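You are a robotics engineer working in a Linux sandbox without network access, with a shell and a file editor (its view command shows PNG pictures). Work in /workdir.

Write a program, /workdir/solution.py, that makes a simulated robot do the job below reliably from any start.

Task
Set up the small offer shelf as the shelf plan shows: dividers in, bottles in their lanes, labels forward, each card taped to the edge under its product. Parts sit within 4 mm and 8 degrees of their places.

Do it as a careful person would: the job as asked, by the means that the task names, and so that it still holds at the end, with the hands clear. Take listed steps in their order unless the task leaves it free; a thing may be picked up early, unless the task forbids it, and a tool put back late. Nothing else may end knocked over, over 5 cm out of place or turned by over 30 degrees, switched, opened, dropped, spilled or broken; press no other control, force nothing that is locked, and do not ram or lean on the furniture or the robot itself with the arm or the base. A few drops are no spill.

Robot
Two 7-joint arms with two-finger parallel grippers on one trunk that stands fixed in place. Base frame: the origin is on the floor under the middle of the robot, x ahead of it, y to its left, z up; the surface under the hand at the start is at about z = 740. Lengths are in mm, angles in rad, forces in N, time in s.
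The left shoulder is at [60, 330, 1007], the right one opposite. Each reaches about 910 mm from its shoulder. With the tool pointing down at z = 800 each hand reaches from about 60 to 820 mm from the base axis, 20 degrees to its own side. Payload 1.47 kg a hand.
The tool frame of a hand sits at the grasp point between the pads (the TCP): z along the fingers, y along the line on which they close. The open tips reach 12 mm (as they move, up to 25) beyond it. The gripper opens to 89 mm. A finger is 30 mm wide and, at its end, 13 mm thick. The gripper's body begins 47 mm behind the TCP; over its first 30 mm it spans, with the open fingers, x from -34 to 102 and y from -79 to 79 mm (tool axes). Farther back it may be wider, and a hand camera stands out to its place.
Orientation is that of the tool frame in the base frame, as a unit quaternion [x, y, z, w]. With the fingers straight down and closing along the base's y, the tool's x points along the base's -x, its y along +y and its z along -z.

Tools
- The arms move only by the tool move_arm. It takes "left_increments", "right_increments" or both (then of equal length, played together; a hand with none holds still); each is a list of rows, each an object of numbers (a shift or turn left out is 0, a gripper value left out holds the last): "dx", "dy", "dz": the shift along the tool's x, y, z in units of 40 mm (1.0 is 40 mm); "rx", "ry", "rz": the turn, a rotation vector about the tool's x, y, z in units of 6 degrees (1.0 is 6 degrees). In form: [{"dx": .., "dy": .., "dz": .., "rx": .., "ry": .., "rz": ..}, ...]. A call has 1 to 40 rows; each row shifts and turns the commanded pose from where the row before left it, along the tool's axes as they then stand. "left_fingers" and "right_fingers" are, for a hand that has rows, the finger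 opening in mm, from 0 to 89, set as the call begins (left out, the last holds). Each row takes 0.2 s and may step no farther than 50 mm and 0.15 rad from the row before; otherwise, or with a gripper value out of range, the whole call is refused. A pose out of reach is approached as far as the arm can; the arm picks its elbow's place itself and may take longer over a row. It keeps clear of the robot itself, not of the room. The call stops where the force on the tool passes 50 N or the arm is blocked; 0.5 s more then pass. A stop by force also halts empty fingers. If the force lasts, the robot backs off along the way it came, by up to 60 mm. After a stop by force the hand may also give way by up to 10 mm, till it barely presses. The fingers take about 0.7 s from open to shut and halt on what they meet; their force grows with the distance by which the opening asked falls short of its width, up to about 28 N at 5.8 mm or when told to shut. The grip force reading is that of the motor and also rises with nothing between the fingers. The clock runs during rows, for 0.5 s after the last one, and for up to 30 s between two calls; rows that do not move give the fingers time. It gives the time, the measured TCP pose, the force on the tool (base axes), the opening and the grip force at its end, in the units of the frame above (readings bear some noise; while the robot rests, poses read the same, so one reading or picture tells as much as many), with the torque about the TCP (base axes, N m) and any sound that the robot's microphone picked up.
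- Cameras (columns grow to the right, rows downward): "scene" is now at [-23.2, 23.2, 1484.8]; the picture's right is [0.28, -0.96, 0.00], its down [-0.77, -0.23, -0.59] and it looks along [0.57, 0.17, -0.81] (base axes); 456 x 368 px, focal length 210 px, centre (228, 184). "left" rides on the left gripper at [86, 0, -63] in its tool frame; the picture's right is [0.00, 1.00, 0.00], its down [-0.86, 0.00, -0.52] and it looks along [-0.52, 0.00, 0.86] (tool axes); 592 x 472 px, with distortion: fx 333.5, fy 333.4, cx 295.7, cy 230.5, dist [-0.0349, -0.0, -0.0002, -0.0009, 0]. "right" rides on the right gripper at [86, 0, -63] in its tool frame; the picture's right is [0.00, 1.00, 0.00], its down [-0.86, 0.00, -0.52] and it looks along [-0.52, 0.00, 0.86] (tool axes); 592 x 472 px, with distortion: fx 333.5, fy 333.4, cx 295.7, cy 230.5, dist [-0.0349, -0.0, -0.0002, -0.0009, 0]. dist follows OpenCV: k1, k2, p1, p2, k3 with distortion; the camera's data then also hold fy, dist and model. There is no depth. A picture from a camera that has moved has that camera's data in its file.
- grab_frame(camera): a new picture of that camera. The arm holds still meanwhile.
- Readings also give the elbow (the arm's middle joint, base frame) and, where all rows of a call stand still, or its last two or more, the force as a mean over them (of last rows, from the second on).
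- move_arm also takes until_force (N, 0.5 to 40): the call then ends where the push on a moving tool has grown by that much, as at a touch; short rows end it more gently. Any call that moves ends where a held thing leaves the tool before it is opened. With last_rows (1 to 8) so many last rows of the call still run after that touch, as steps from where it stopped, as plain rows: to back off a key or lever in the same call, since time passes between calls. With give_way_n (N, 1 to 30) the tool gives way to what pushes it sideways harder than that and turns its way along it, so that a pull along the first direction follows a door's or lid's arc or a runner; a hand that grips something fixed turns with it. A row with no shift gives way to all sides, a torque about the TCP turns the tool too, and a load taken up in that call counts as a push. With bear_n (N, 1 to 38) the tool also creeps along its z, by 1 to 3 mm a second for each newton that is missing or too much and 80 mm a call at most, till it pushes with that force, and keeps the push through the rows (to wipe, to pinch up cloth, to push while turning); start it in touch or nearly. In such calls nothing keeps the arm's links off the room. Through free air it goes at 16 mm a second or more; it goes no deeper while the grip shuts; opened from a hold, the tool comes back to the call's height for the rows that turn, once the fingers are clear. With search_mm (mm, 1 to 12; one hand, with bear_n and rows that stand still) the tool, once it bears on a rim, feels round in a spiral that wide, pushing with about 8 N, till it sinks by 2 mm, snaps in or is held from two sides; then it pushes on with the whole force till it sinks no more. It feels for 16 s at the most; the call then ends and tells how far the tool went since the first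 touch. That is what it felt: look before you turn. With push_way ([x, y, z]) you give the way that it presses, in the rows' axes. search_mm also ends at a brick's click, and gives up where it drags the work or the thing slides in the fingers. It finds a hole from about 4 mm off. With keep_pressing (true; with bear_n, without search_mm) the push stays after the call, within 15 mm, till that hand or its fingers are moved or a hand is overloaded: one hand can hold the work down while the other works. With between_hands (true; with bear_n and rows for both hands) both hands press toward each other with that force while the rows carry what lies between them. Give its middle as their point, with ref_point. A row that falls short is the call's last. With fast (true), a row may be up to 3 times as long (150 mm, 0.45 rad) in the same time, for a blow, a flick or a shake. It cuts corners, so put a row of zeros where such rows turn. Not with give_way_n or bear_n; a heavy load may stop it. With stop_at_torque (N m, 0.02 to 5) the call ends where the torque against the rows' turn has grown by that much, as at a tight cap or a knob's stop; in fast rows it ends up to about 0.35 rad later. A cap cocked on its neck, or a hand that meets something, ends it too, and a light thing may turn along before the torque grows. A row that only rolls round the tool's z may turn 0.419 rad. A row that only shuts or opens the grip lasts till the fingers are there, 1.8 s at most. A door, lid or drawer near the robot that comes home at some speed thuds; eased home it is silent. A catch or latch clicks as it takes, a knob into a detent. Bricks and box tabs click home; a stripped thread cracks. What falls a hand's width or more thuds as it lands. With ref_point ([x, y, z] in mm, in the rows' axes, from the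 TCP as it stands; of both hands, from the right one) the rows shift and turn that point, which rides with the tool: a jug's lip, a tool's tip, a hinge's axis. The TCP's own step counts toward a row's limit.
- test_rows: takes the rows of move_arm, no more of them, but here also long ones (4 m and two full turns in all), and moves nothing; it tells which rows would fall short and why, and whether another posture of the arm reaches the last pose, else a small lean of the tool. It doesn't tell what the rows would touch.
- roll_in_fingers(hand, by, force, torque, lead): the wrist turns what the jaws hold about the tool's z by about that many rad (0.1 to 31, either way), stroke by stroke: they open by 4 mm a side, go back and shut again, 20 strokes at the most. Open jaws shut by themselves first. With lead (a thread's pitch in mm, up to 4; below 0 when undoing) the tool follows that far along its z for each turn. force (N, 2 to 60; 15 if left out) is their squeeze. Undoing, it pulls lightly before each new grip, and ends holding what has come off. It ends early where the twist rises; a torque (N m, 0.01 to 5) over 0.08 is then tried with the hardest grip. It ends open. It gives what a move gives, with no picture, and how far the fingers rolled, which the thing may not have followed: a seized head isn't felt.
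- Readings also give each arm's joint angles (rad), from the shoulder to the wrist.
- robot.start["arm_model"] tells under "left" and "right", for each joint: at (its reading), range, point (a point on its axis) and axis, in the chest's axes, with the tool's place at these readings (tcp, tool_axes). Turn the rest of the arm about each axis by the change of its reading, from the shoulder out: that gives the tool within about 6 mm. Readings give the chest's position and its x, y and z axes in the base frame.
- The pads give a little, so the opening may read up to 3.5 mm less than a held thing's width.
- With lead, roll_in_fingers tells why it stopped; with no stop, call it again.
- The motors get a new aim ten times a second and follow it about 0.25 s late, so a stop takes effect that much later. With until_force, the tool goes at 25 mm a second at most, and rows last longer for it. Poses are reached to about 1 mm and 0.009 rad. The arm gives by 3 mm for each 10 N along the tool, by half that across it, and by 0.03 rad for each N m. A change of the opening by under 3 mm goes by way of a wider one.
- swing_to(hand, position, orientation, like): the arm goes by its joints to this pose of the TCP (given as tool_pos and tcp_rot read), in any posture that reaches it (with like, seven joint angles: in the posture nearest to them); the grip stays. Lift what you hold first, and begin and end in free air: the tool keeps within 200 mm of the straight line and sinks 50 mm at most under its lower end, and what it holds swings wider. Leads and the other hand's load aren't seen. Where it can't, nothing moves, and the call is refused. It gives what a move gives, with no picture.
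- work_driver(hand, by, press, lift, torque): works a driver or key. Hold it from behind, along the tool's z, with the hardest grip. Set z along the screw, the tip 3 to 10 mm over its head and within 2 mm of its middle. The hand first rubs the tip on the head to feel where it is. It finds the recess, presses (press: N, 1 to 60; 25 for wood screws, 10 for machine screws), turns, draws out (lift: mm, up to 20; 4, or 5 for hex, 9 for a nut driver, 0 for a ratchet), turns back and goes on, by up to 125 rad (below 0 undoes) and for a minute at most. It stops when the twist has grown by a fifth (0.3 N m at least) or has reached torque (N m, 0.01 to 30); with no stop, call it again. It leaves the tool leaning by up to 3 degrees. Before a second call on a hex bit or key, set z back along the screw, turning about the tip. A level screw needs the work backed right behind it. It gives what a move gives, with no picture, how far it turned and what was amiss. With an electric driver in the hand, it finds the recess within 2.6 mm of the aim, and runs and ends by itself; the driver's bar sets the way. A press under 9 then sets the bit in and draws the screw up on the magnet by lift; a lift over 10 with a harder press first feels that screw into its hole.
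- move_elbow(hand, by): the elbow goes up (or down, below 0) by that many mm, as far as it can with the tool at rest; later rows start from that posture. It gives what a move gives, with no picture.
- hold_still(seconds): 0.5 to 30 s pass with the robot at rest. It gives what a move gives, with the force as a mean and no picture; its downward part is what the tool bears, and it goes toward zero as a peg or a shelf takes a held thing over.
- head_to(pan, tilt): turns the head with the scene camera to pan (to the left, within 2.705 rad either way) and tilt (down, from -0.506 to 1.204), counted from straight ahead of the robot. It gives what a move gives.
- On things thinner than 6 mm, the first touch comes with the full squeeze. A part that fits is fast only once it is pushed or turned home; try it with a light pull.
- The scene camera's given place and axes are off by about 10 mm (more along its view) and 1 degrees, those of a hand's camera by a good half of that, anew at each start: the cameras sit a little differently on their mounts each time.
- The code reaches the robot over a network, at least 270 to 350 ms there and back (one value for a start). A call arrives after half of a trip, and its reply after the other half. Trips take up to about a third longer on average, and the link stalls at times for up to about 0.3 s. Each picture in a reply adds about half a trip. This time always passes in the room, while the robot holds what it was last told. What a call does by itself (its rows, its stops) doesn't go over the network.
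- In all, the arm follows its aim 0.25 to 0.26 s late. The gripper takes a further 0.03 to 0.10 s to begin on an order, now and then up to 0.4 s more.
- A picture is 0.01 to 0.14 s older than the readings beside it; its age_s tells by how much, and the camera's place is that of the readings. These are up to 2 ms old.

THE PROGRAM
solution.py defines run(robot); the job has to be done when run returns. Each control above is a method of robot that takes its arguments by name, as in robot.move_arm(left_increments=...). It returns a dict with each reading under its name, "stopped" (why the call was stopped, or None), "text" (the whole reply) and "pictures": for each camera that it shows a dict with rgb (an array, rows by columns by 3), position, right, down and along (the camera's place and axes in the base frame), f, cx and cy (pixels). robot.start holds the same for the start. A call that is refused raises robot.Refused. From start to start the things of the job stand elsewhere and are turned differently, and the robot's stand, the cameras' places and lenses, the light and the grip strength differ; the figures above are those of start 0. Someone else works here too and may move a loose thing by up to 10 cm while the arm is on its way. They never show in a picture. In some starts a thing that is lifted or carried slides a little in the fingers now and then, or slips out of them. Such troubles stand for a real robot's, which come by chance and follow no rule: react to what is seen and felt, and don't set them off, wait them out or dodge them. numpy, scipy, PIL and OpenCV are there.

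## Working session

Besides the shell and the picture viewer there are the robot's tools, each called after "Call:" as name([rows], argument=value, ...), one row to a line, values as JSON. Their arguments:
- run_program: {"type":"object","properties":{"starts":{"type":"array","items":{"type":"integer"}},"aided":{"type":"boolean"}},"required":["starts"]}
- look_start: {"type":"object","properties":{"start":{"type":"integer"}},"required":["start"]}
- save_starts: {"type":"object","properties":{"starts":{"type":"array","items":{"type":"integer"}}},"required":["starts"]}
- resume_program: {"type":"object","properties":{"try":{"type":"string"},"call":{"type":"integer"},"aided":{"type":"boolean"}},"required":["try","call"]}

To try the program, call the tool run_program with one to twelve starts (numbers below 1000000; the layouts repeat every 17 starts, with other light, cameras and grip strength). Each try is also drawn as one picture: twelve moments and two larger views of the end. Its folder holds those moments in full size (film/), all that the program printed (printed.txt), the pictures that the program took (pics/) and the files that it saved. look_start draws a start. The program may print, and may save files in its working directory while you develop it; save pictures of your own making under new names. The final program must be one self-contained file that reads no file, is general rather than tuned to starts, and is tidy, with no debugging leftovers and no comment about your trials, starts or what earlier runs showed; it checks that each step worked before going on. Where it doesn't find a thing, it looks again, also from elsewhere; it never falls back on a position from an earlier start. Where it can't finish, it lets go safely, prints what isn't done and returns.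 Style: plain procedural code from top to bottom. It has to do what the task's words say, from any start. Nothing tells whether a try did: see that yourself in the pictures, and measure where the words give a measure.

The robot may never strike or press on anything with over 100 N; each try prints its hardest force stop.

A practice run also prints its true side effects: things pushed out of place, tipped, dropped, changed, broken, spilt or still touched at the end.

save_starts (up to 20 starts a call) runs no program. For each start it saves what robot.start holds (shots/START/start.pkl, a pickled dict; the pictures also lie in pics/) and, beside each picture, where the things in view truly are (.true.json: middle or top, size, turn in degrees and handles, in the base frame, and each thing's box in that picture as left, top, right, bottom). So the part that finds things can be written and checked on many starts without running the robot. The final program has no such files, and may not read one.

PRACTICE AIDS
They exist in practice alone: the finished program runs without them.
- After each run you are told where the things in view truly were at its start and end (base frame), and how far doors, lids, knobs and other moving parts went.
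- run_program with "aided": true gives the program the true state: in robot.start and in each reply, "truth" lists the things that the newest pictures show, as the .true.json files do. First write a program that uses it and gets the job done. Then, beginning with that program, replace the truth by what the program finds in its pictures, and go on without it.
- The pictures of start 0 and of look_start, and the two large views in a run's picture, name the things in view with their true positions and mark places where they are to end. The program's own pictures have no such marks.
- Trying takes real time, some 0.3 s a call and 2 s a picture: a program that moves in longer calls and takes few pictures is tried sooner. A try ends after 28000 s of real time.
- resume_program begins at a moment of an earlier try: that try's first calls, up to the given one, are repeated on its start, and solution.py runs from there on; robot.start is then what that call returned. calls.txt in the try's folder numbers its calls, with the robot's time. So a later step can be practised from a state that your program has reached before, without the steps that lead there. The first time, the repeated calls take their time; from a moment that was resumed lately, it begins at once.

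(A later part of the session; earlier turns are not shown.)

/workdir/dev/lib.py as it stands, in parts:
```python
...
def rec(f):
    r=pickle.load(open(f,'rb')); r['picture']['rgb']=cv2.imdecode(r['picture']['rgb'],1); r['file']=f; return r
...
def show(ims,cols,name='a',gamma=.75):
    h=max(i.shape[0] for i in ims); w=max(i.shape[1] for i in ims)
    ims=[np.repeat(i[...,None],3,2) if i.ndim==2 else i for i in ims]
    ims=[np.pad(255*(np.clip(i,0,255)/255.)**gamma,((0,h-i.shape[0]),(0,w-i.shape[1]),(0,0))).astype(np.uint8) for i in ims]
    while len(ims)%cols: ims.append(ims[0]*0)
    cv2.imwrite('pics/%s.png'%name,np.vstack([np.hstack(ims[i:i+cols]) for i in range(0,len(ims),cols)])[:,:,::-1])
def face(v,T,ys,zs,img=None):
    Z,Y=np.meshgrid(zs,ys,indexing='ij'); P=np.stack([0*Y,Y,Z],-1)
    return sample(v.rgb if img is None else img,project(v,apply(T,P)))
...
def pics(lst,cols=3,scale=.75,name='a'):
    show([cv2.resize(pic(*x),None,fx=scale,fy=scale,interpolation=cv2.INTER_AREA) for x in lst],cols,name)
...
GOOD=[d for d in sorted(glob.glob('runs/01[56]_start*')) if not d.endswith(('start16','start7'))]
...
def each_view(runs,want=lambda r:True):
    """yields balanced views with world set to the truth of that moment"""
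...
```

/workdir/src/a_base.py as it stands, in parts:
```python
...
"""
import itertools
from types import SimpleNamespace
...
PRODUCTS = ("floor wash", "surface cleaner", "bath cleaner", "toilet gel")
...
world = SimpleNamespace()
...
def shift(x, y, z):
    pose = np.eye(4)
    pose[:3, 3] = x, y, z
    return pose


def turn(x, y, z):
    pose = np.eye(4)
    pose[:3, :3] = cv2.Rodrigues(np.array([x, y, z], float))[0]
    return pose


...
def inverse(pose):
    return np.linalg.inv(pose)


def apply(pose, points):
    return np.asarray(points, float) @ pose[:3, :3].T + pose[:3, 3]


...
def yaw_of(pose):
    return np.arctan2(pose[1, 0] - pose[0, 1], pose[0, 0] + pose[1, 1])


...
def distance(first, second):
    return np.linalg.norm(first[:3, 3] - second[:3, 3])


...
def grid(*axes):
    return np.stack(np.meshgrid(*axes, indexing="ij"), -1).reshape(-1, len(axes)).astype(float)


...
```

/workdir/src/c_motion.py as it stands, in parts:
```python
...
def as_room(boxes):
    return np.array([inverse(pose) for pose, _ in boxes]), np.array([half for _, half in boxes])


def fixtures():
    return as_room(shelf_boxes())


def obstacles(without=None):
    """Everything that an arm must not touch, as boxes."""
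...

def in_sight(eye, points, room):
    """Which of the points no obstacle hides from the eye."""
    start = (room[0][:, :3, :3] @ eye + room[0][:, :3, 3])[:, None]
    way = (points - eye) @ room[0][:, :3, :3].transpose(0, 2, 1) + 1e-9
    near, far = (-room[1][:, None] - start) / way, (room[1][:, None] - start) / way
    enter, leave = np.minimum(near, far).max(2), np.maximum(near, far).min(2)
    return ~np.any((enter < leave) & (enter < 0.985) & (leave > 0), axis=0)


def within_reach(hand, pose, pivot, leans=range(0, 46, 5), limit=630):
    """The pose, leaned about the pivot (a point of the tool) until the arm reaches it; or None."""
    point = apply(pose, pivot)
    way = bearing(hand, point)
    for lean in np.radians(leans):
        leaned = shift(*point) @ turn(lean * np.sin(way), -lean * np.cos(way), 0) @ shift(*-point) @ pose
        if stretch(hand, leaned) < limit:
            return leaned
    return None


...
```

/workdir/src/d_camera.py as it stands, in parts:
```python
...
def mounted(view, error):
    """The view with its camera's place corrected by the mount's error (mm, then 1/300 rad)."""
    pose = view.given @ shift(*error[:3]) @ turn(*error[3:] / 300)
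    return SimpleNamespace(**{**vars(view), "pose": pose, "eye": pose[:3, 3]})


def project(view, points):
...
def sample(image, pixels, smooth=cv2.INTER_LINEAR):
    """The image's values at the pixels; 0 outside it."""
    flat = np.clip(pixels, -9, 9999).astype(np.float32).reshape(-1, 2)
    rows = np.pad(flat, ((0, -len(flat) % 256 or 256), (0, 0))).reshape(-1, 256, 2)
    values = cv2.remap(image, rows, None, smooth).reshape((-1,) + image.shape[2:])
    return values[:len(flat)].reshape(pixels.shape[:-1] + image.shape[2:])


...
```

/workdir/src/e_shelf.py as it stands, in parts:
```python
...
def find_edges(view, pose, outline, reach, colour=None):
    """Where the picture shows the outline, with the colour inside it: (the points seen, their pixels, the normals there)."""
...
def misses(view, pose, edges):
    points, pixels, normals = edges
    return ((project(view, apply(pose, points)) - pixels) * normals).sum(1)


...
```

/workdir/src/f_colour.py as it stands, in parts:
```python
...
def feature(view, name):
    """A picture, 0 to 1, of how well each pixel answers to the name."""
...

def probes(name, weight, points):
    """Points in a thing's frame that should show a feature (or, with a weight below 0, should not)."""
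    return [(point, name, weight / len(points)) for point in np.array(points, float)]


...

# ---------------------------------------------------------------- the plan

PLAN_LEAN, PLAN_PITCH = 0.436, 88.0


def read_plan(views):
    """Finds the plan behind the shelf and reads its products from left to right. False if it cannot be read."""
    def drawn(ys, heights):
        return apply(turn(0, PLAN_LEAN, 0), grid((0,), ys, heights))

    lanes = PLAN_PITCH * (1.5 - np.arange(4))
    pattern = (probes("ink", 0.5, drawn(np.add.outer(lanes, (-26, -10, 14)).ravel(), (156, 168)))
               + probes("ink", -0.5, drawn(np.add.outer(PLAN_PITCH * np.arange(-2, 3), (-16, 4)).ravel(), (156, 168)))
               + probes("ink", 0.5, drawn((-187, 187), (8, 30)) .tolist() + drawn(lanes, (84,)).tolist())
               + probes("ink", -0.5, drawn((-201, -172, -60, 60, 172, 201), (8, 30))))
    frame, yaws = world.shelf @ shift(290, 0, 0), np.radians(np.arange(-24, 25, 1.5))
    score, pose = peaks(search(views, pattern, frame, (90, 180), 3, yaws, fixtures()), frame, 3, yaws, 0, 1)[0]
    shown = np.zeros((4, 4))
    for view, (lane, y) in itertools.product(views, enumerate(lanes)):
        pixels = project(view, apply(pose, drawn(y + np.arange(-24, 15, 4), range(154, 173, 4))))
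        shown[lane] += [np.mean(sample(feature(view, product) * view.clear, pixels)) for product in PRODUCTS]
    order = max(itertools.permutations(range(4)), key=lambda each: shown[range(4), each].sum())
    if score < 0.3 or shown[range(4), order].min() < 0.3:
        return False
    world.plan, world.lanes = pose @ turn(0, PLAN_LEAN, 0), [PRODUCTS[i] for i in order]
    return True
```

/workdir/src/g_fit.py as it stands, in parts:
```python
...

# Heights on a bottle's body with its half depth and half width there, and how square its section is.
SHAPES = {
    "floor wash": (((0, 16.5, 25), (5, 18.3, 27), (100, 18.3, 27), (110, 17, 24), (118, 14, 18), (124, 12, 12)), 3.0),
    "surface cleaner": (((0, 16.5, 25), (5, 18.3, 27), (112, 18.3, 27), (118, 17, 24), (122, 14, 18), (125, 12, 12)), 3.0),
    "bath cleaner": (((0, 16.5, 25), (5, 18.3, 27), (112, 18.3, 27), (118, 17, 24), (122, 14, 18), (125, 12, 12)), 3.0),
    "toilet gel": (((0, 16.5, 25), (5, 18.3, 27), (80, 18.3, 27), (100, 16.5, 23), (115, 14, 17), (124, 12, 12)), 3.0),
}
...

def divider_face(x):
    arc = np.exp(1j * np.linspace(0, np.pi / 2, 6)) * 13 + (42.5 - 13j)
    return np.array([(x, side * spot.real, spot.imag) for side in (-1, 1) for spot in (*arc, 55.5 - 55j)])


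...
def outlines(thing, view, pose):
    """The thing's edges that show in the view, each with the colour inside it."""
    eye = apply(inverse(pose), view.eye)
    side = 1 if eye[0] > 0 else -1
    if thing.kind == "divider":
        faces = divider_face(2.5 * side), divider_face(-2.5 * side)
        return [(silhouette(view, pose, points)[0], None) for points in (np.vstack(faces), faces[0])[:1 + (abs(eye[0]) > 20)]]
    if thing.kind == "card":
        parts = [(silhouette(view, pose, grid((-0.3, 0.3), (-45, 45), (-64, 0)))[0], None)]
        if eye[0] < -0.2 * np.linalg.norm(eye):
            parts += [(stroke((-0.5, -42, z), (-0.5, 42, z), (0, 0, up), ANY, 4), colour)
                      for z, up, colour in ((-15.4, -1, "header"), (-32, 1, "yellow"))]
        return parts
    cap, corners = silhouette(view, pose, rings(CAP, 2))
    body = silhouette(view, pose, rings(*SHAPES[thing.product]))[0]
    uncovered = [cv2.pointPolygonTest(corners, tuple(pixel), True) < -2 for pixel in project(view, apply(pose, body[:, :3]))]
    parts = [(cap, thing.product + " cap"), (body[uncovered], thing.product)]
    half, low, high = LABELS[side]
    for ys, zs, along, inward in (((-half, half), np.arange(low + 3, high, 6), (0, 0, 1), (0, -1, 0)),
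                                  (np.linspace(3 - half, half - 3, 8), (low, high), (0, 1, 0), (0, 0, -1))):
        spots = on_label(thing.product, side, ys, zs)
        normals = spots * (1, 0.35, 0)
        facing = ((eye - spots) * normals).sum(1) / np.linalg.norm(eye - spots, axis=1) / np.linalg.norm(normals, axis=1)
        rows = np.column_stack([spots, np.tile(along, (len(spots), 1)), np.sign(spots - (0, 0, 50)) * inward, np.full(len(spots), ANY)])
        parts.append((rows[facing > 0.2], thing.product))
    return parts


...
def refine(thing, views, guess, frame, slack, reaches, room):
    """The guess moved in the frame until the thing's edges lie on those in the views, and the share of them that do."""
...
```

View /workdir/pics/a.png

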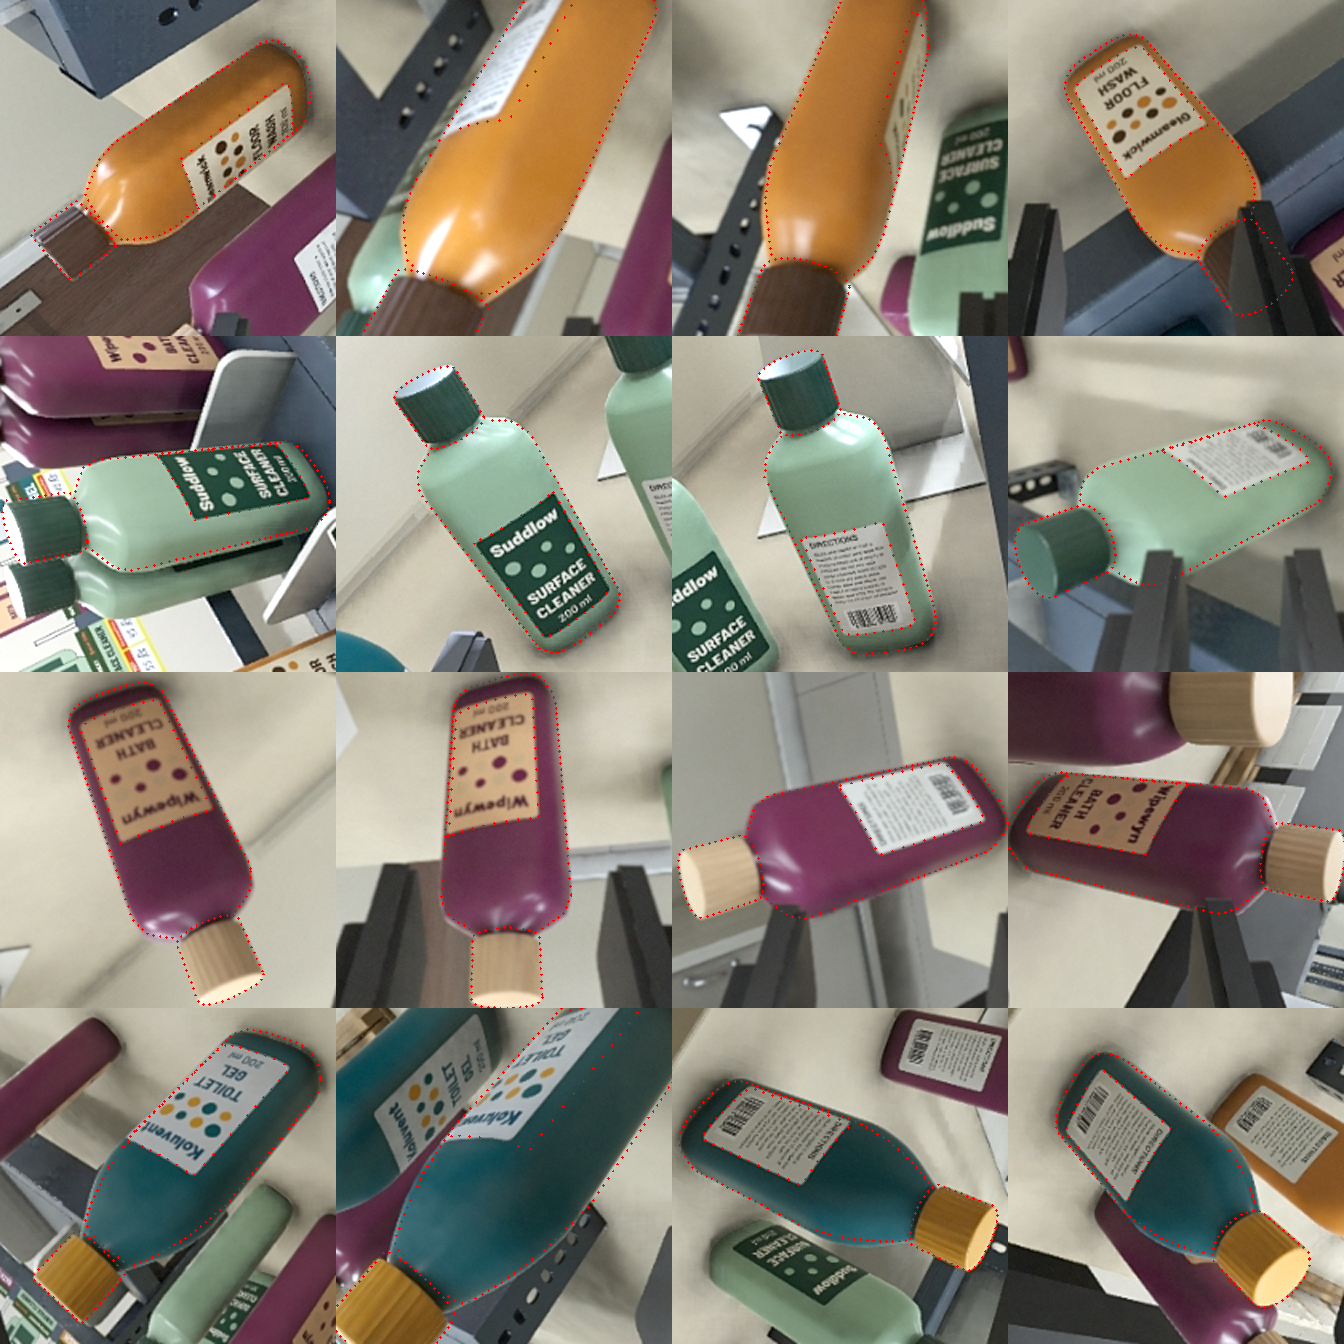

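```bash
cd /workdir && ls runs/015_start0 | head -20; ls runs/015_start0/film; cat > /tmp/t.py <<'E'
exec(open('dev/lib.py').read())
for d in GOOD:
    fs=sorted(glob.glob(d+'/v*.pkl')); print(d,len(fs))
fs=sorted(glob.glob('runs/015_start0/v*.pkl'))
print([(i+1,pickle.load(open(f,'rb'))['tag'][1:3]) for i,f in enumerate(fs)][:45])
pics([('015_start0',i) for i in (1,2,3,5,6,7,8,11,12,13)],4,.7,'b')
E
python3 /tmp/t.py
```

```text
calls.txt
film
film.png
moves.txt
pics
printed.txt
solution.py
v001.pkl
v002.pkl
v003.pkl
v004.pkl
v005.pkl
v006.pkl
v007.pkl
v008.pkl
v009.pkl
v010.pkl
v011.pkl
v012.pkl
v013.pkl
00_0s.png
01_42s.png
02_70s.png
03_122s.png
04_176s.png
05_226s.png
06_316s.png
07_400s.png
08_567s.png
09_782s.png
10_869s.png
11_978s.png
runs/015_start0 82
runs/015_start1 77
runs/015_start4 82
runs/016_start10 92
runs/016_start11 17
runs/016_start13 83
runs/016_start14 102
runs/016_start2 105
runs/016_start3 87
runs/016_start5 88
runs/016_start6 98
runs/016_start8 99
runs/016_start9 101
[(1, ['survey', 'run']), (2, ['look_from', 'look']), (3, ['look_from', 'look']), (4, ['look_from', 'look']), (5, ['look_from', 'look']), (6, ['look_from', 'look']), (7, ['look_from', 'look']), (8, ['look_from', 'look']), (9, ['look_from', 'look']), (10, ['look_from', 'look']), (11, ['look_from', 'look']), (12, ['look_from', 'look']), (13, ['look_from', 'look']), (14, ['take', 'move_thing']), (15, ['inspect_load', 'bring']), (16, ['move_thing', 'attempt']), (17, ['take', 'move_thing']), (18, ['inspect_load', 'bring']), (19, ['move_thing', 'attempt']), (20, ['take', 'move_thing']), (21, ['inspect_load', 'bring']), (22, ['move_thing', 'attempt']), (23, ['take', 'move_thing']), (24, ['inspect_load', 'bring']), (25, ['move_thing', 'attempt']), (26, ['take', 'move_thing']), (27, ['inspect_load',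 'bring']), (28, ['move_thing', 'attempt']), (29, ['look_from', 'look_at_face']), (30, ['take', 'move_thing']), (31, ['inspect_load', 'bring']), (32, ['move_thing', 'attempt']), (33, ['look_from', 'look_at_face']), (34, ['take', 'move_thing']), (35, ['inspect_load', 'bring']), (36, ['move_thing', 'attempt']), (37, ['look_from', 'look_at_face']), (38, ['take', 'move_thing']), (39, ['inspect_load', 'bring']), (40, ['move_thing', 'attempt']), (41, ['look_from', 'look_at_face']), (42, ['take', 'move_thing']), (43, ['inspect_load', 'bring']), (44, ['move_thing', 'attempt']), (45, ['look_from', 'look_at_face'])]
```

View /workdir/pics/b.png

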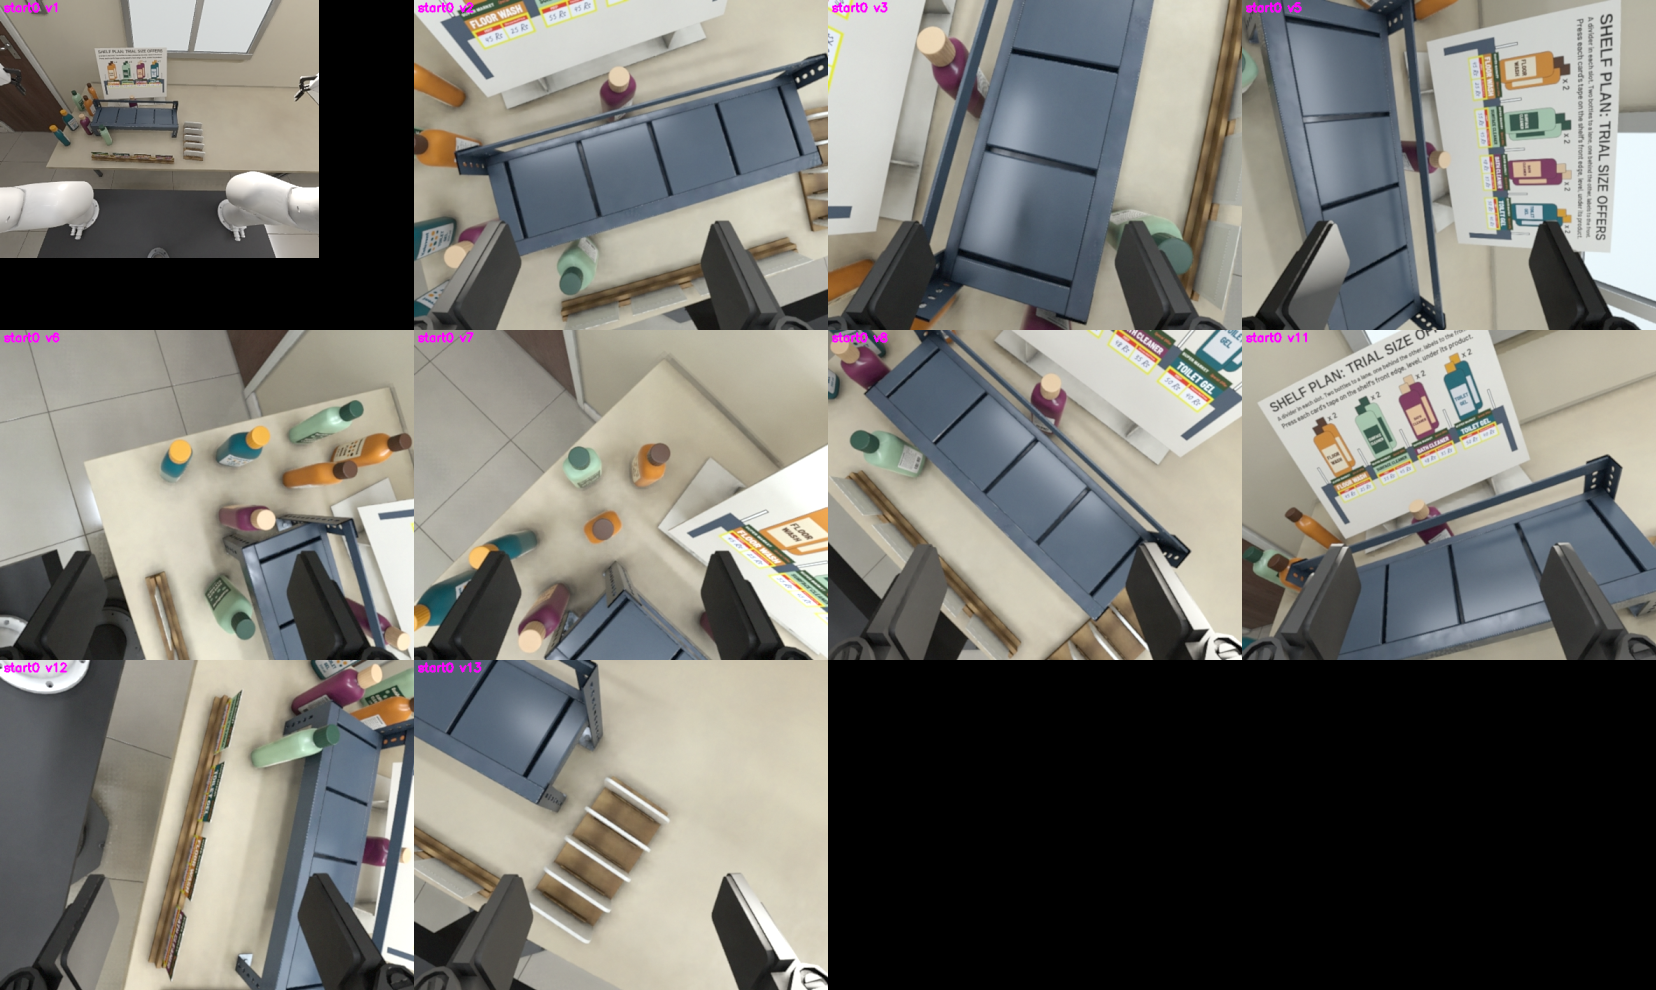

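View /workdir/runs/015_start0/film.png

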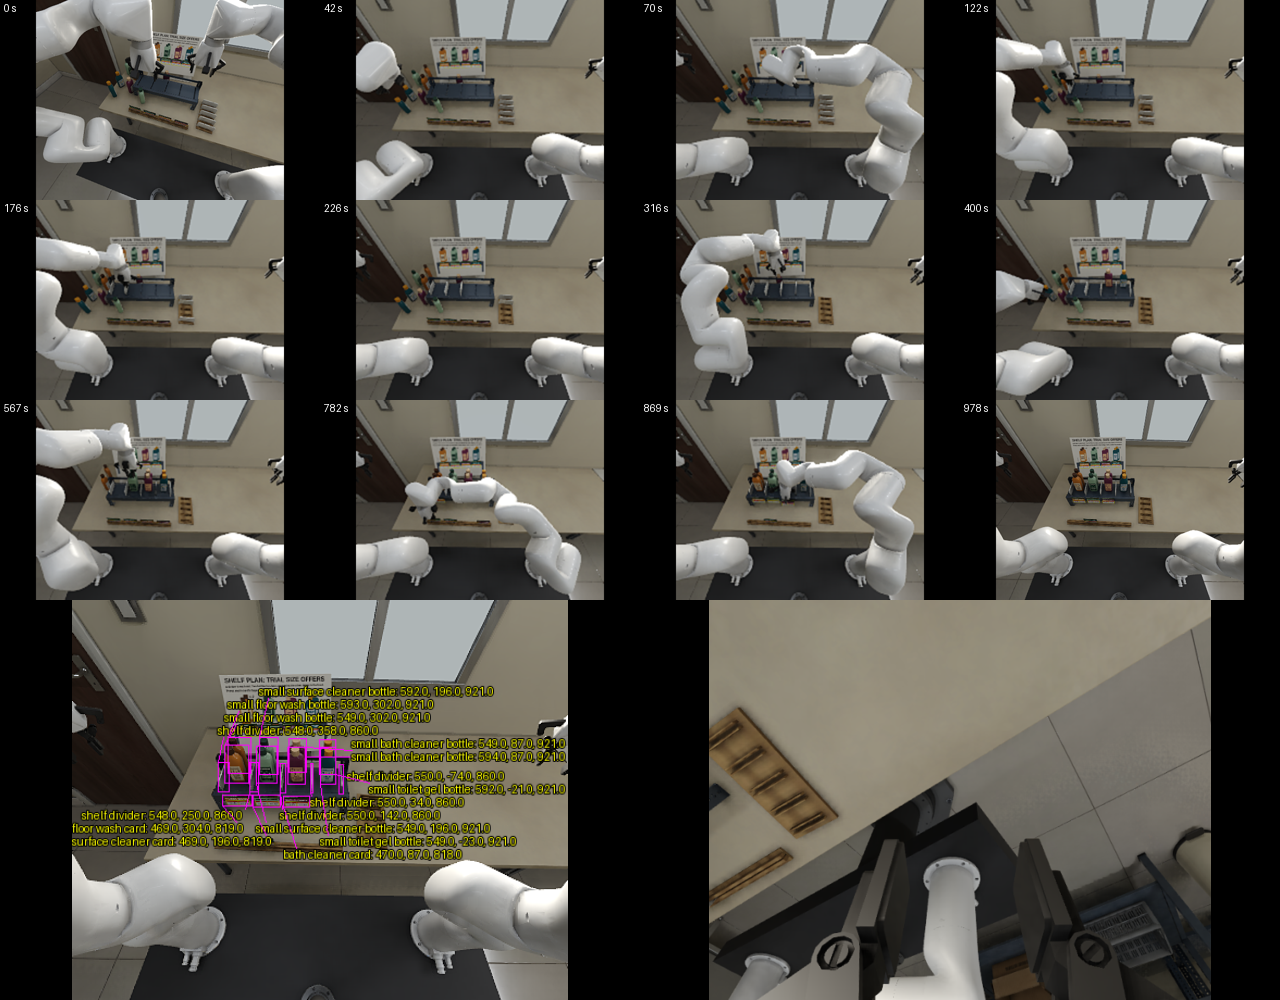

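```bash
cd /workdir && cat > dev/fit_shape.py <<'E'
exec(open('dev/lib.py').read())
# collect crops of bottles with true poses
data={p:[] for p in PRODUCTS}
want=lambda r: r['camera']!='scene' and ('look_at_face' in r['tag'] or r['tag'][1] in('take','move_thing') and r['focus'] is not None and r['focus'].kind=='bottle' and r['load'][r['camera']] is None)
n=0
for v in each_view(GOOD[:9],want):
    f=v.rec['focus']
    if f is None or f.kind!='bottle': continue
    c=[t for t in world.things if t.kind=='bottle' and t.product==f.product and t.truth['tilt']==0]
    if not c: continue
    t=min(c,key=lambda t:distance(t.pose,f.pose))
    if distance(t.pose,f.pose)>8: continue
    room=obstacles(t)
    v.rgb=np.clip(v.rgb,0,400)
    data[t.product].append((SimpleNamespace(**{**vars(v),'rgb':v.rgb.astype(np.float16),'clear':v.clear.astype(np.uint8),'rec':dict(file=v.rec['file'],tag=v.rec['tag'])}),t,room))
print({p:len(d) for p,d in data.items()})
pickle.dump(data,open('/tmp/bottles.pkl','wb'))
E
time python3 dev/fit_shape.py; ls -la /tmp/bottles.pkl
```

```text
{'floor wash': 48, 'surface cleaner': 48, 'bath cleaner': 47, 'toilet gel': 50}
-rw-r--r-- 1 agent agent 378624795 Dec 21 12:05 /tmp/bottles.pkl
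real	0m30.488s
user	0m11.165s
sys	0m19.418s
```

```bash
cd /workdir && cat > dev/fit_shape2.py <<'E'
exec(open('dev/lib.py').read())
data=pickle.load(open('/tmp/bottles.pkl','rb'))
def rings(levels, squareness, n=48):
    way = np.exp(1j * np.linspace(0, 2 * np.pi, n, endpoint=False))
    out=[]
    for z,d,w in levels:
        s=2+(squareness-2)*np.clip((w-12)/15,0,1) if squareness>2 else squareness
        x, y = (np.sign(part) * np.abs(part) ** (2 / s) for part in (way.real, way.imag))
        out.append(np.column_stack([d*x,w*y,z+0*x]))
    return np.vstack(out)
ZS=[0,4,75,88,97,105,112,117,121,124.5]
res={}
for prod in PRODUCTS:
    lv=np.array(SHAPES[prod][0]); x=np.concatenate([np.interp(ZS,lv[:,0],lv[:,1]),np.interp(ZS,lv[:,0],lv[:,2]),[2.6],[129,13.5,152,12.7,153]])
    x0=x.copy()
    def shape(x): return tuple(zip(ZS,x[:10],x[10:20])),x[20]
    def cap(x): return ((x[21],x[22],x[22]),(x[23],x[22],x[22]),(x[25],x[24],x[24]))
    D=data[prod]; poses=[t.pose for _,t,_ in D]
    for v,_,_ in D: v.rgb=v.rgb.astype(np.float32); v.clear=v.clear.astype(np.float32)
    for it in range(4):
        SHAPES[prod]=shape(x); CAP=cap(x); obs=[]
        _o=outlines
        for k,(v,t,room) in enumerate(D):
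            outlines=lambda *a:_o(*a)[:2]
            if it>0: poses[k]=refine(t,[v],t.pose,t.pose,np.array([1.5,1.5,.5,.003,.003,.01]),(3,2),room)[1]
            for j,(o,col) in enumerate(_o(t,v,poses[k])[:2]):
                P=apply(poses[k],o[:,:3]); o=o[(sample(v.clear,project(v,P))>.99)&in_sight(v.eye,P,room)] if len(o) else o
                if len(o)>3:
                    p,px,nn=find_edges(v,poses[k],o,(6,4,3,2)[it],col); obs.append((k,j,px,nn))
        outlines=_o
        def f(x):
            M=[rings(cap(x),2),rings(*shape(x))]; r=[]
            for k,j,px,nn in obs:
                v=D[k][0]; q=project(v,apply(poses[k],M[j])); mm=np.linalg.norm(v.eye-poses[k][:3,3]-(0,0,100))/333
                if len(px): r.append(((nn@q.T).max(1)-(nn*px).sum(1))*mm)
            return np.concatenate(r+[(x-x0)*.3])
        s=least_squares(f,x,loss='cauchy',f_scale=.7,max_nfev=8,diff_step=2e-3); x=s.x
        print(prod,it,len(s.fun),'med %.2f'%np.median(abs(s.fun)))
    np.set_printoptions(precision=2)
    print(' d',x[:10]);print(' w',x[10:20]);print(' ',x[20:]); res[prod]=(x,poses)
    for v,_,_ in D: v.rgb=v.rgb.astype(np.float16); v.features={}
pickle.dump(res,open('/tmp/shape.pkl','wb'))
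E
export OMP_NUM_THREADS=1 OPENBLAS_NUM_THREADS=1; time python3 dev/fit_shape2.py
```

```text
floor wash 0 4268 med 0.50
floor wash 1 4332 med 0.18
floor wash 2 4360 med 0.16
floor wash 3 4316 med 0.15
 d [15.24 18.04 18.31 18.3  18.35 17.26 16.43 14.38 13.   13.67]
 w [24.36 26.51 27.   27.   27.35 26.56 24.56 18.75 15.   14.93]
  [  3.6  131.19  13.52 151.9   12.93 152.82]
surface cleaner 0 3875 med 0.54
surface cleaner 1 3825 med 0.19
surface cleaner 2 3805 med 0.17
surface cleaner 3 3727 med 0.15
 d [11.84 13.4  17.92 18.35 18.36 18.46 16.34 17.09 15.14 13.1 ]
 w [23.43 27.36 27.69 26.99 27.05 27.34 26.48 24.43 21.4  14.64]
  [  3.6  131.15  13.52 151.98  12.33 152.97]
bath cleaner 0 3493 med 0.62
bath cleaner 1 3487 med 0.18
bath cleaner 2 3437 med 0.17
bath cleaner 3 3378 med 0.16
 d [15.19 18.58 18.3  18.3  18.02 18.4  17.82 17.5  17.05 14.31]
 w [23.96 26.64 27.   27.   27.   27.46 26.82 25.75 22.69 15.43]
  [  3.51 131.05  13.55 151.91  12.36 153.03]
toilet gel 0 3243 med 0.54
toilet gel 1 3379 med 0.19
toilet gel 2 3363 med 0.17
toilet gel 3 3281 med 0.16
 d [14.81 17.49 18.17 15.49 17.84 14.72 15.24 13.56 12.67 14.2 ]
 w [23.4  26.83 27.37 27.35 26.05 24.37 21.01 15.89 13.67 13.79]
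  [  3.68 131.26  13.64 151.56  13.24 152.78]
real	0m55.453s
user	0m49.060s
sys	0m5.871s
```

```bash
cd /workdir && python3 - <<'E'
import re
s=open('src/g_fit.py').read()
a=s.index('# Heights on a bottle'); b=s.index('def divider_face')
s=s[:a]+'''# Heights on a bottle's shoulder and cap, with the half depth and the half width there.
FOOT = ((0, 15.2, 24.0), (4, 18.3, 27.0))
SHOULDERS = {
    "floor wash": ((98, 18.3, 27.2), (105, 17.6, 26.5), (112, 16.4, 24.5), (124.5, 13.7, 14.9)),
    "surface cleaner": ((105, 18.3, 27.2), (112, 18, 26.6), (117, 17.1, 24.6), (121, 15.5, 21.4), (124.5, 13.3, 14.8)),
    "bath cleaner": ((105, 18.3, 27.2), (112, 18.1, 26.9), (117, 17.5, 25.7), (121, 16.8, 22.7), (124.5, 14.2, 15.4)),
    "toilet gel": ((85, 18.3, 27.2), (97, 17.7, 26), (105, 16.7, 24.4), (112, 15.2, 21), (124.5, 13.7, 13.8)),
}
CAP = ((131.1, 13.5, 13.5), (152, 13.5, 13.5), (153, 12.6, 12.6))
SQUARENESS = 3.6
# The half width, the foot and the top of the front label (side -1) and of the back label.
LABELS = {-1: (21, 16, 86), 1: (19.3, 17.5, 82.3)}


@functools.cache
def rings(levels):
    """Points round a bottle at each level; its section goes from round at the neck to nearly square."""
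    angles, points = np.linspace(0, 2 * np.pi, 40, endpoint=False), []
    for z, depth, width in levels:
        power = 2 / np.interp(width, (13.5, 27), (2, SQUARENESS))
        x, y = (np.sign(part) * np.abs(part) ** power for part in (np.cos(angles), np.sin(angles)))
        points.append(np.column_stack([depth * x, width * y, np.full(len(x), z)]))
    return np.vstack(points)


def on_label(side, ys, zs):
    y, z = grid(ys, zs).T
    return np.column_stack([side * 18.3 * (1 - np.abs(y / 27) ** SQUARENESS) ** (1 / SQUARENESS), y, z])


'''+s[b:]
s=s.replace("rings(CAP, 2)","rings(CAP)").replace("rings(*SHAPES[thing.product])","rings(FOOT + SHOULDERS[thing.product])").replace("on_label(thing.product, side","on_label(side")
open('src/g_fit.py','w').write(s)
s=open('src/a_base.py').read().replace("import itertools","import functools\nimport itertools"); open('src/a_base.py','w').write(s)
E
cat > dev/fit_label.py <<'E'
exec(open('dev/lib.py').read())
data=pickle.load(open('/tmp/bottles.pkl','rb')); res=pickle.load(open('/tmp/shape.pkl','rb'))
np.set_printoptions(precision=2)
for prod in PRODUCTS:
    D=data[prod]; poses=res[prod][1]; obs={-1:[],1:[]}
    for k,(v,t,room) in enumerate(D):
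        v.rgb=v.rgb.astype(np.float32); v.clear=v.clear.astype(np.float32)
        side=1 if apply(inverse(poses[k]),v.eye)[0]>0 else -1
        for j,(o,col) in enumerate(outlines(t,v,poses[k])[2:]):
            P=apply(poses[k],o[:,:3]); o=o[(sample(v.clear,project(v,P))>.99)&in_sight(v.eye,P,room)] if len(o) else o
            if len(o)>3: obs[side].append((k,j,find_edges(v,poses[k],o,4,col)))
        v.rgb=None; v.features={}
    for side in (-1,1):
        def f(x):
            r=[]
            for k,j,(p,px,nn) in obs[side]:
                p=p.copy()
                if j==0: p[:,1]+=np.sign(p[:,1])*x[0]+x[5]; p[:,0]+=side*x[1]
                else: p[:,2]+=np.where(p[:,2]>50,x[3],x[2]); p[:,0]+=side*x[4]
                r.append(misses(D[k][0],poses[k],(p,px,nn)))
            return np.concatenate(r+[x*.3])
        s=least_squares(f,np.zeros(6),loss='cauchy',f_scale=.5); print(prod,side,len(s.fun),'half,xedge,low,high,xmid,yoff',s.x,'%.2f'%np.median(abs(s.fun)))
E
export OMP_NUM_THREADS=1 OPENBLAS_NUM_THREADS=1; time python3 dev/fit_label.py
```

```text
floor wash -1 347 half,xedge,low,high,xmid,yoff [ 0.03  0.91 -0.01  0.23  0.85  0.  ] 0.17
floor wash 1 484 half,xedge,low,high,xmid,yoff [-0.16  0.81  0.91  0.54  0.59  0.01] 0.19
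surface cleaner -1 256 half,xedge,low,high,xmid,yoff [-0.1   1.    0.13 -0.13  0.89 -0.04] 0.18
surface cleaner 1 282 half,xedge,low,high,xmid,yoff [-0.29  1.19  1.33  0.72  0.67  0.09] 0.17
bath cleaner -1 381 half,xedge,low,high,xmid,yoff [ 0.1   0.79 -0.64 -0.11  0.74  0.07] 0.21
bath cleaner 1 286 half,xedge,low,high,xmid,yoff [-0.17  1.13  0.53  0.35  0.43  0.11] 0.16
toilet gel -1 377 half,xedge,low,high,xmid,yoff [ 0.13  0.89 -0.33  0.06  0.56  0.12] 0.18
toilet gel 1 166 half,xedge,low,high,xmid,yoff [-0.01  0.23  1.19  0.92  0.56 -0.11] 0.15
real	0m11.637s
user	0m4.630s
sys	0m5.906s
```

```bash
cd /workdir && python3 - <<'E'
s=open('src/g_fit.py').read()
s=s.replace("LABELS = {-1: (21, 16, 86), 1: (19.3, 17.5, 82.3)}","LABELS = {-1: (21, 15.8, 86), 1: (19.1, 18.5, 82.9)}").replace("side * 18.3 * (1 - np.abs","side * 19.1 * (1 - np.abs")
open('src/g_fit.py','w').write(s)
s=open('src/c_motion.py').read()
a=s.index('def in_sight'); b=s.index('def within_reach')
s=s[:a]+'''def depths(eye, ways, room):
    """How far along each way from the eye, in its own lengths, the first obstacle lies."""
    start = (room[0][:, :3, :3] @ eye + room[0][:, :3, 3]).astype(np.float32)
    enter, leave = -np.inf, np.inf
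    for i in range(3):
        way = room[0][:, i, :3].astype(np.float32) @ ways.T.astype(np.float32) + 1e-9
        near, far = ((side * room[1][:, i] - start[:, i]).astype(np.float32)[:, None] / way for side in (-1, 1))
        enter, leave = np.maximum(enter, np.minimum(near, far)), np.minimum(leave, np.maximum(near, far))
    return np.where((enter < leave) & (leave > 0), enter, 1e4).min(0)


def in_sight(eye, points, room):
    return depths(eye, points - eye, room) > 0.985


'''+s[b:]
open('src/c_motion.py','w').write(s)
E
cat > /tmp/t.py <<'E'
exec(open('dev/lib.py').read())
ims=[]
for v in each_view(GOOD[:8],lambda r:'look_at_face' in r['tag'] and r['focus'].kind=='card' and 'inspect_load' not in r['tag']):
    f=v.rec['focus']; 
    ims.append(face(v,f.pose,np.arange(55,-55,-.5),np.arange(10,-74,-.5)))
show(ims[:24],6)
ims=[]
for v in each_view(GOOD[:8],lambda r:'inspect_load' in r['tag'] and r['focus'].kind=='divider'):
    ims.append(cv2.resize(v.rgb,None,fx=.55,fy=.55,interpolation=cv2.INTER_AREA))
show(ims[:40:4],5,'b')
E
python3 /tmp/t.py
```

```text
(no output)
```

View /workdir/pics/a.png

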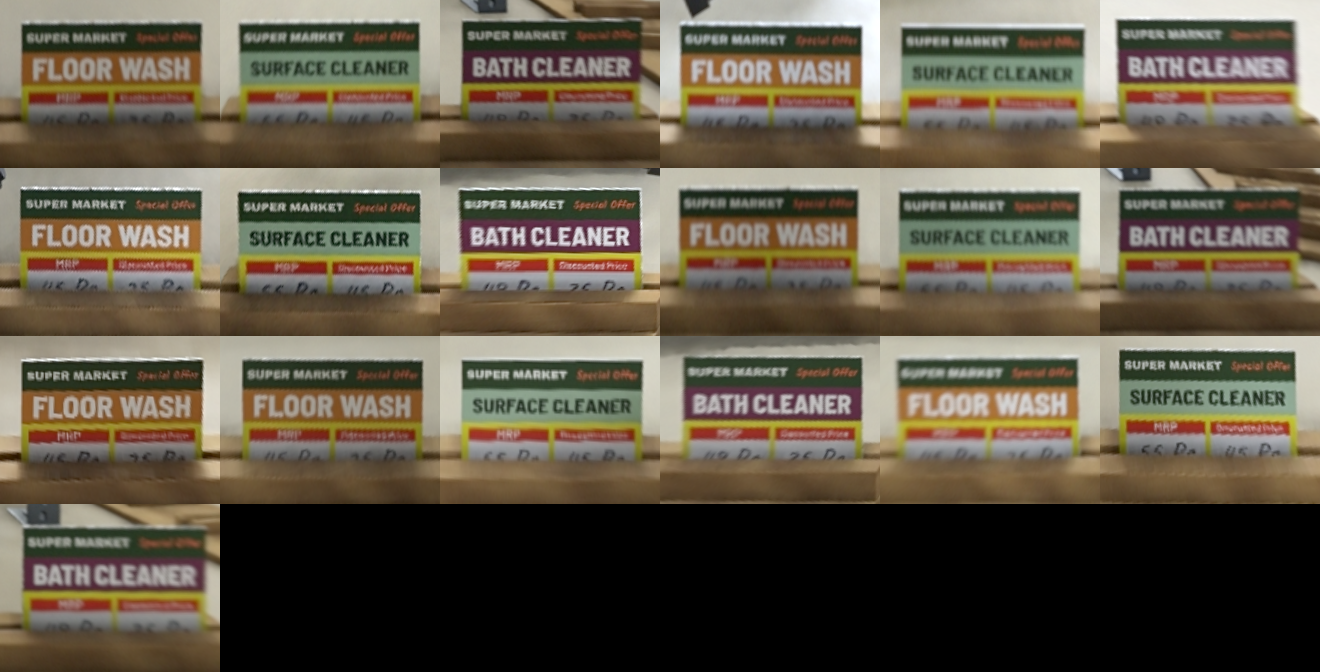

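View /workdir/pics/b.png

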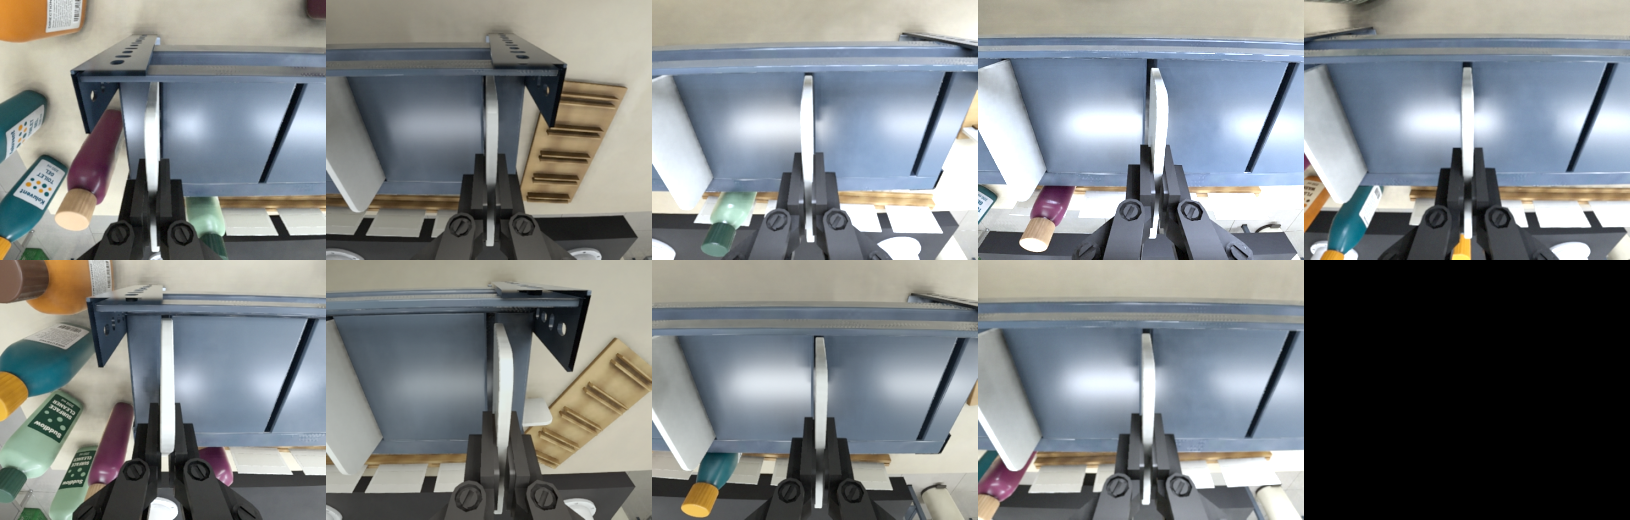

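```bash
cd /workdir && cp -r src /tmp/src_ctx3 && python3 - <<'E'
s=open('src/f_colour.py').read()
a=s.index('def probes('); b=s.index('# ---------------------------------------------------------------- the plan')
s=s[:a]+'''def unexplained(view, room, known):
    """The view with the depth to which each pixel sees freely: none where it shows one of the known boxes."""
    pixels = grid(*(np.arange(1.5, size, 4) for size in view.clear.shape))[:, ::-1]
    rays = cv2.undistortPoints((pixels - view.centre)[:, None] / view.focal, np.eye(3), view.distortion)[:, 0]
    rays = np.pad(rays, ((0, 0), (0, 1)), constant_values=1) @ view.pose[:3, :3].T
    depth = depths(view.eye, rays, room)
    if known:
        depth[depths(view.eye, rays, as_room(known)) < depth + 1] = 0
    depth = depth.reshape(len(view.clear) // 4, -1).repeat(4, 0).repeat(4, 1)
    return SimpleNamespace(**{**vars(view), "depth": (depth + 8) * (view.clear > 0.99)})


def likeness(views, pattern, poses):
    """How well each pose fits the pattern: rows of a feature, its weight, its points and the side it shows on, or 0."""
    score = np.zeros(len(poses))
    for name, weight, points, side in pattern:
        spots = np.asarray(points, float) @ poses[:, :3, :3].transpose(0, 2, 1) + poses[:, None, :3, 3]
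        total, count = np.zeros((2, *spots.shape[:2]), np.float32)
        for view in views:
            pixels, away = project(view, spots), (spots - view.eye) @ view.pose[:3, 2]
            seen = (sample(view.depth, pixels, cv2.INTER_NEAREST) > away) & (away > 20)
            if side:
                way = view.eye - poses[:, :3, 3]
                seen &= (side * (way * poses[:, :3, 0]).sum(1) > 0.2 * np.linalg.norm(way, axis=1))[:, None]
            total += seen * sample(feature(view, name), pixels)
            count += seen
        score += weight * (total / np.maximum(count, 1 if side else min(len(views), 2))).mean(1)
    return score


def strayed(pose, steps):
    """The pose shifted and turned in its own frame by each row of steps."""
    moves = np.tile(np.eye(4), (len(steps), 1, 1))
    moves[:, :3, 3], moves[:, :3, :3] = steps[:, :3], Rotation.from_rotvec(steps[:, 3:]).as_matrix()
    return pose @ moves


def best_poses(views, pattern, poses, spread, count):
    """The likeliest few of the poses that differ from each other, each improved by trying others round it."""
    rng, found = np.random.default_rng(0), []
    scores = np.concatenate([likeness(views, pattern, part) for part in np.array_split(poses, len(poses) // 4000 + 1)])
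    middle = np.mean([np.mean(points, 0) for _, _, points, _ in pattern], 0)
    for _ in range(count):
        pose = poses[scores.argmax()]
        apart = np.linalg.norm((poses - pose)[:, :3] @ np.append(middle, 1), axis=1)
        scores[(apart < 22) & (np.abs(poses[:, :3, 0] @ pose[:3, 0]) > 0.7)] = -9
        for scale in (1, 0.7, 0.5, 0.3):
            steps = np.vstack([np.zeros(6), rng.normal(size=(120, 6)) * spread * scale])
            trials = strayed(pose @ shift(*middle), steps) @ shift(*-middle)
            likely = likeness(views, pattern, trials)
            pose = trials[likely.argmax()]
        found.append((likely.max(), pose))
    return sorted(found, key=lambda each: -each[0])


def placed_at(spots, attitudes):
    poses = np.tile(attitudes, (len(spots), 1, 1, 1))
    poses[:, :, :3, 3] += spots[:, None]
    return poses.reshape(-1, 4, 4)


'''+'''# ---------------------------------------------------------------- the plan

PLAN_LEAN, PLAN_PITCH = 0.436, 88.0


def read_plan(views):
    """Finds the plan behind the shelf and reads its products from left to right. False if it cannot be read."""
    def drawn(ys, heights):
        return apply(turn(0, PLAN_LEAN, 0), grid((0,), np.ravel(ys), heights))

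    lanes = PLAN_PITCH * (1.5 - np.arange(4))
    pattern = [("ink", 0.5, drawn(np.add.outer(lanes, (-26, -10, 14)), (156, 168)), 0),
               ("ink", -0.5, drawn(np.add.outer(PLAN_PITCH * np.arange(-2, 3), (-16, 4)), (156, 168)), 0),
               ("ink", 0.5, np.vstack([drawn((-187, 187), (8, 30)), drawn(lanes, (84,))]), 0),
               ("ink", -0.5, drawn((-201, -172, -60, 60, 172, 201), (8, 30)), 0)]
    views = [unexplained(view, fixtures(), []) for view in views]
    poses = world.shelf @ placed_at(grid(range(200, 380, 8), range(-200, 201, 8), (0,)),
                                    [turn(0, 0, yaw) for yaw in np.radians(range(-24, 25, 4))])
    score, pose = best_poses(views, pattern, poses, np.array([5, 5, 0, 0, 0, 0.04]), 6)[0]
    shown = np.array([[likeness(views, [(product, 1, drawn(y + np.arange(-24, 15, 4), range(154, 173, 4)), 0)], pose[None])[0]
                       for product in PRODUCTS] for y in lanes])
    order = max(itertools.permutations(range(4)), key=lambda each: shown[range(4), each].sum())
    world.dbg = score, shown[range(4), order]
    if score < 0.3 or shown[range(4), order].min() < 0.25:
        return False
    world.plan, world.lanes = pose @ turn(0, PLAN_LEAN, 0), [PRODUCTS[i] for i in order]
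    return True


'''
open('src/f_colour.py','w').write(s)
E
cat > /tmp/t.py <<'E'
exec(open('dev/lib.py').read())
ims=[]
for d in GOOD:
    vs=list(each_view([d],lambda r:'survey' in r['tag'] and r['camera']!='scene'))
    last=pickle.load(open(sorted(glob.glob(d+'/v*.pkl'))[-1],'rb'))
    vs=[mounted(v,world.mount[v.camera]) for v in vs]; world.things=[]
    t=time.time(); ok=read_plan([vs[i] for i in (0,3,6,9)])
    print(d,ok,'%.2f'%world.dbg[0],np.round(world.dbg[1]*100),apply(inverse(world.shelf),world.plan[:3,3]),'%.1f'%np.degrees(yaw_of(world.plan)),'%.1f s'%(time.time()-t), world.lanes==list(PRODUCTS))
    ims.append(face(vs[9],world.plan,np.arange(240,-240,-1.3),np.arange(290,-50,-1.3)))
show(ims,4)
E
export OMP_NUM_THREADS=1 OPENBLAS_NUM_THREADS=1; python3 /tmp/t.py
```

```text
runs/015_start0 True 0.86 [89. 94. 88. 59.] [277.6  26.3   0. ] 4.8 1.5 s True
runs/015_start1 True 0.86 [88. 74. 89. 88.] [259.7 -90.7   0. ] 3.2 1.0 s True
runs/015_start4 True 0.72 [90. 52. 90. 49.] [ 254.3 -128.1    0. ] 15.6 1.0 s True
runs/016_start10 True 0.69 [88. 71. 88. 43.] [ 251.7 -129.5    0. ] 10.3 0.8 s True
runs/016_start11 True 0.87 [85. 97. 90. 89.] [288.5  59.7   0. ] -5.8 0.9 s True
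runs/016_start13 True 0.86 [90. 80. 90. 89.] [277.  -56.4   0. ] -5.5 0.9 s True
runs/016_start14 True 0.85 [73. 96. 90. 89.] [281.5 136.    0. ] -0.7 0.8 s True
runs/016_start2 True 0.83 [84. 70. 89. 88.] [273.3 -28.7   0. ] -8.6 0.7 s True
runs/016_start3 True 0.81 [88. 82. 88. 88.] [269.2 -71.8   0. ] -0.1 0.8 s True
runs/016_start5 True 0.87 [88. 78. 89. 89.] [308.8 -33.2   0. ] -0.1 0.8 s True
runs/016_start6 True 0.88 [90. 95. 89. 89.] [287.5   5.    0. ] -3.9 0.8 s True
runs/016_start8 True 0.84 [54. 91. 89. 88.] [258.6  14.9   0. ] 3.8 0.7 s True
runs/016_start9 True 0.88 [89. 87. 89. 88.] [290.2 -15.5   0. ] -7.3 0.8 s True
```

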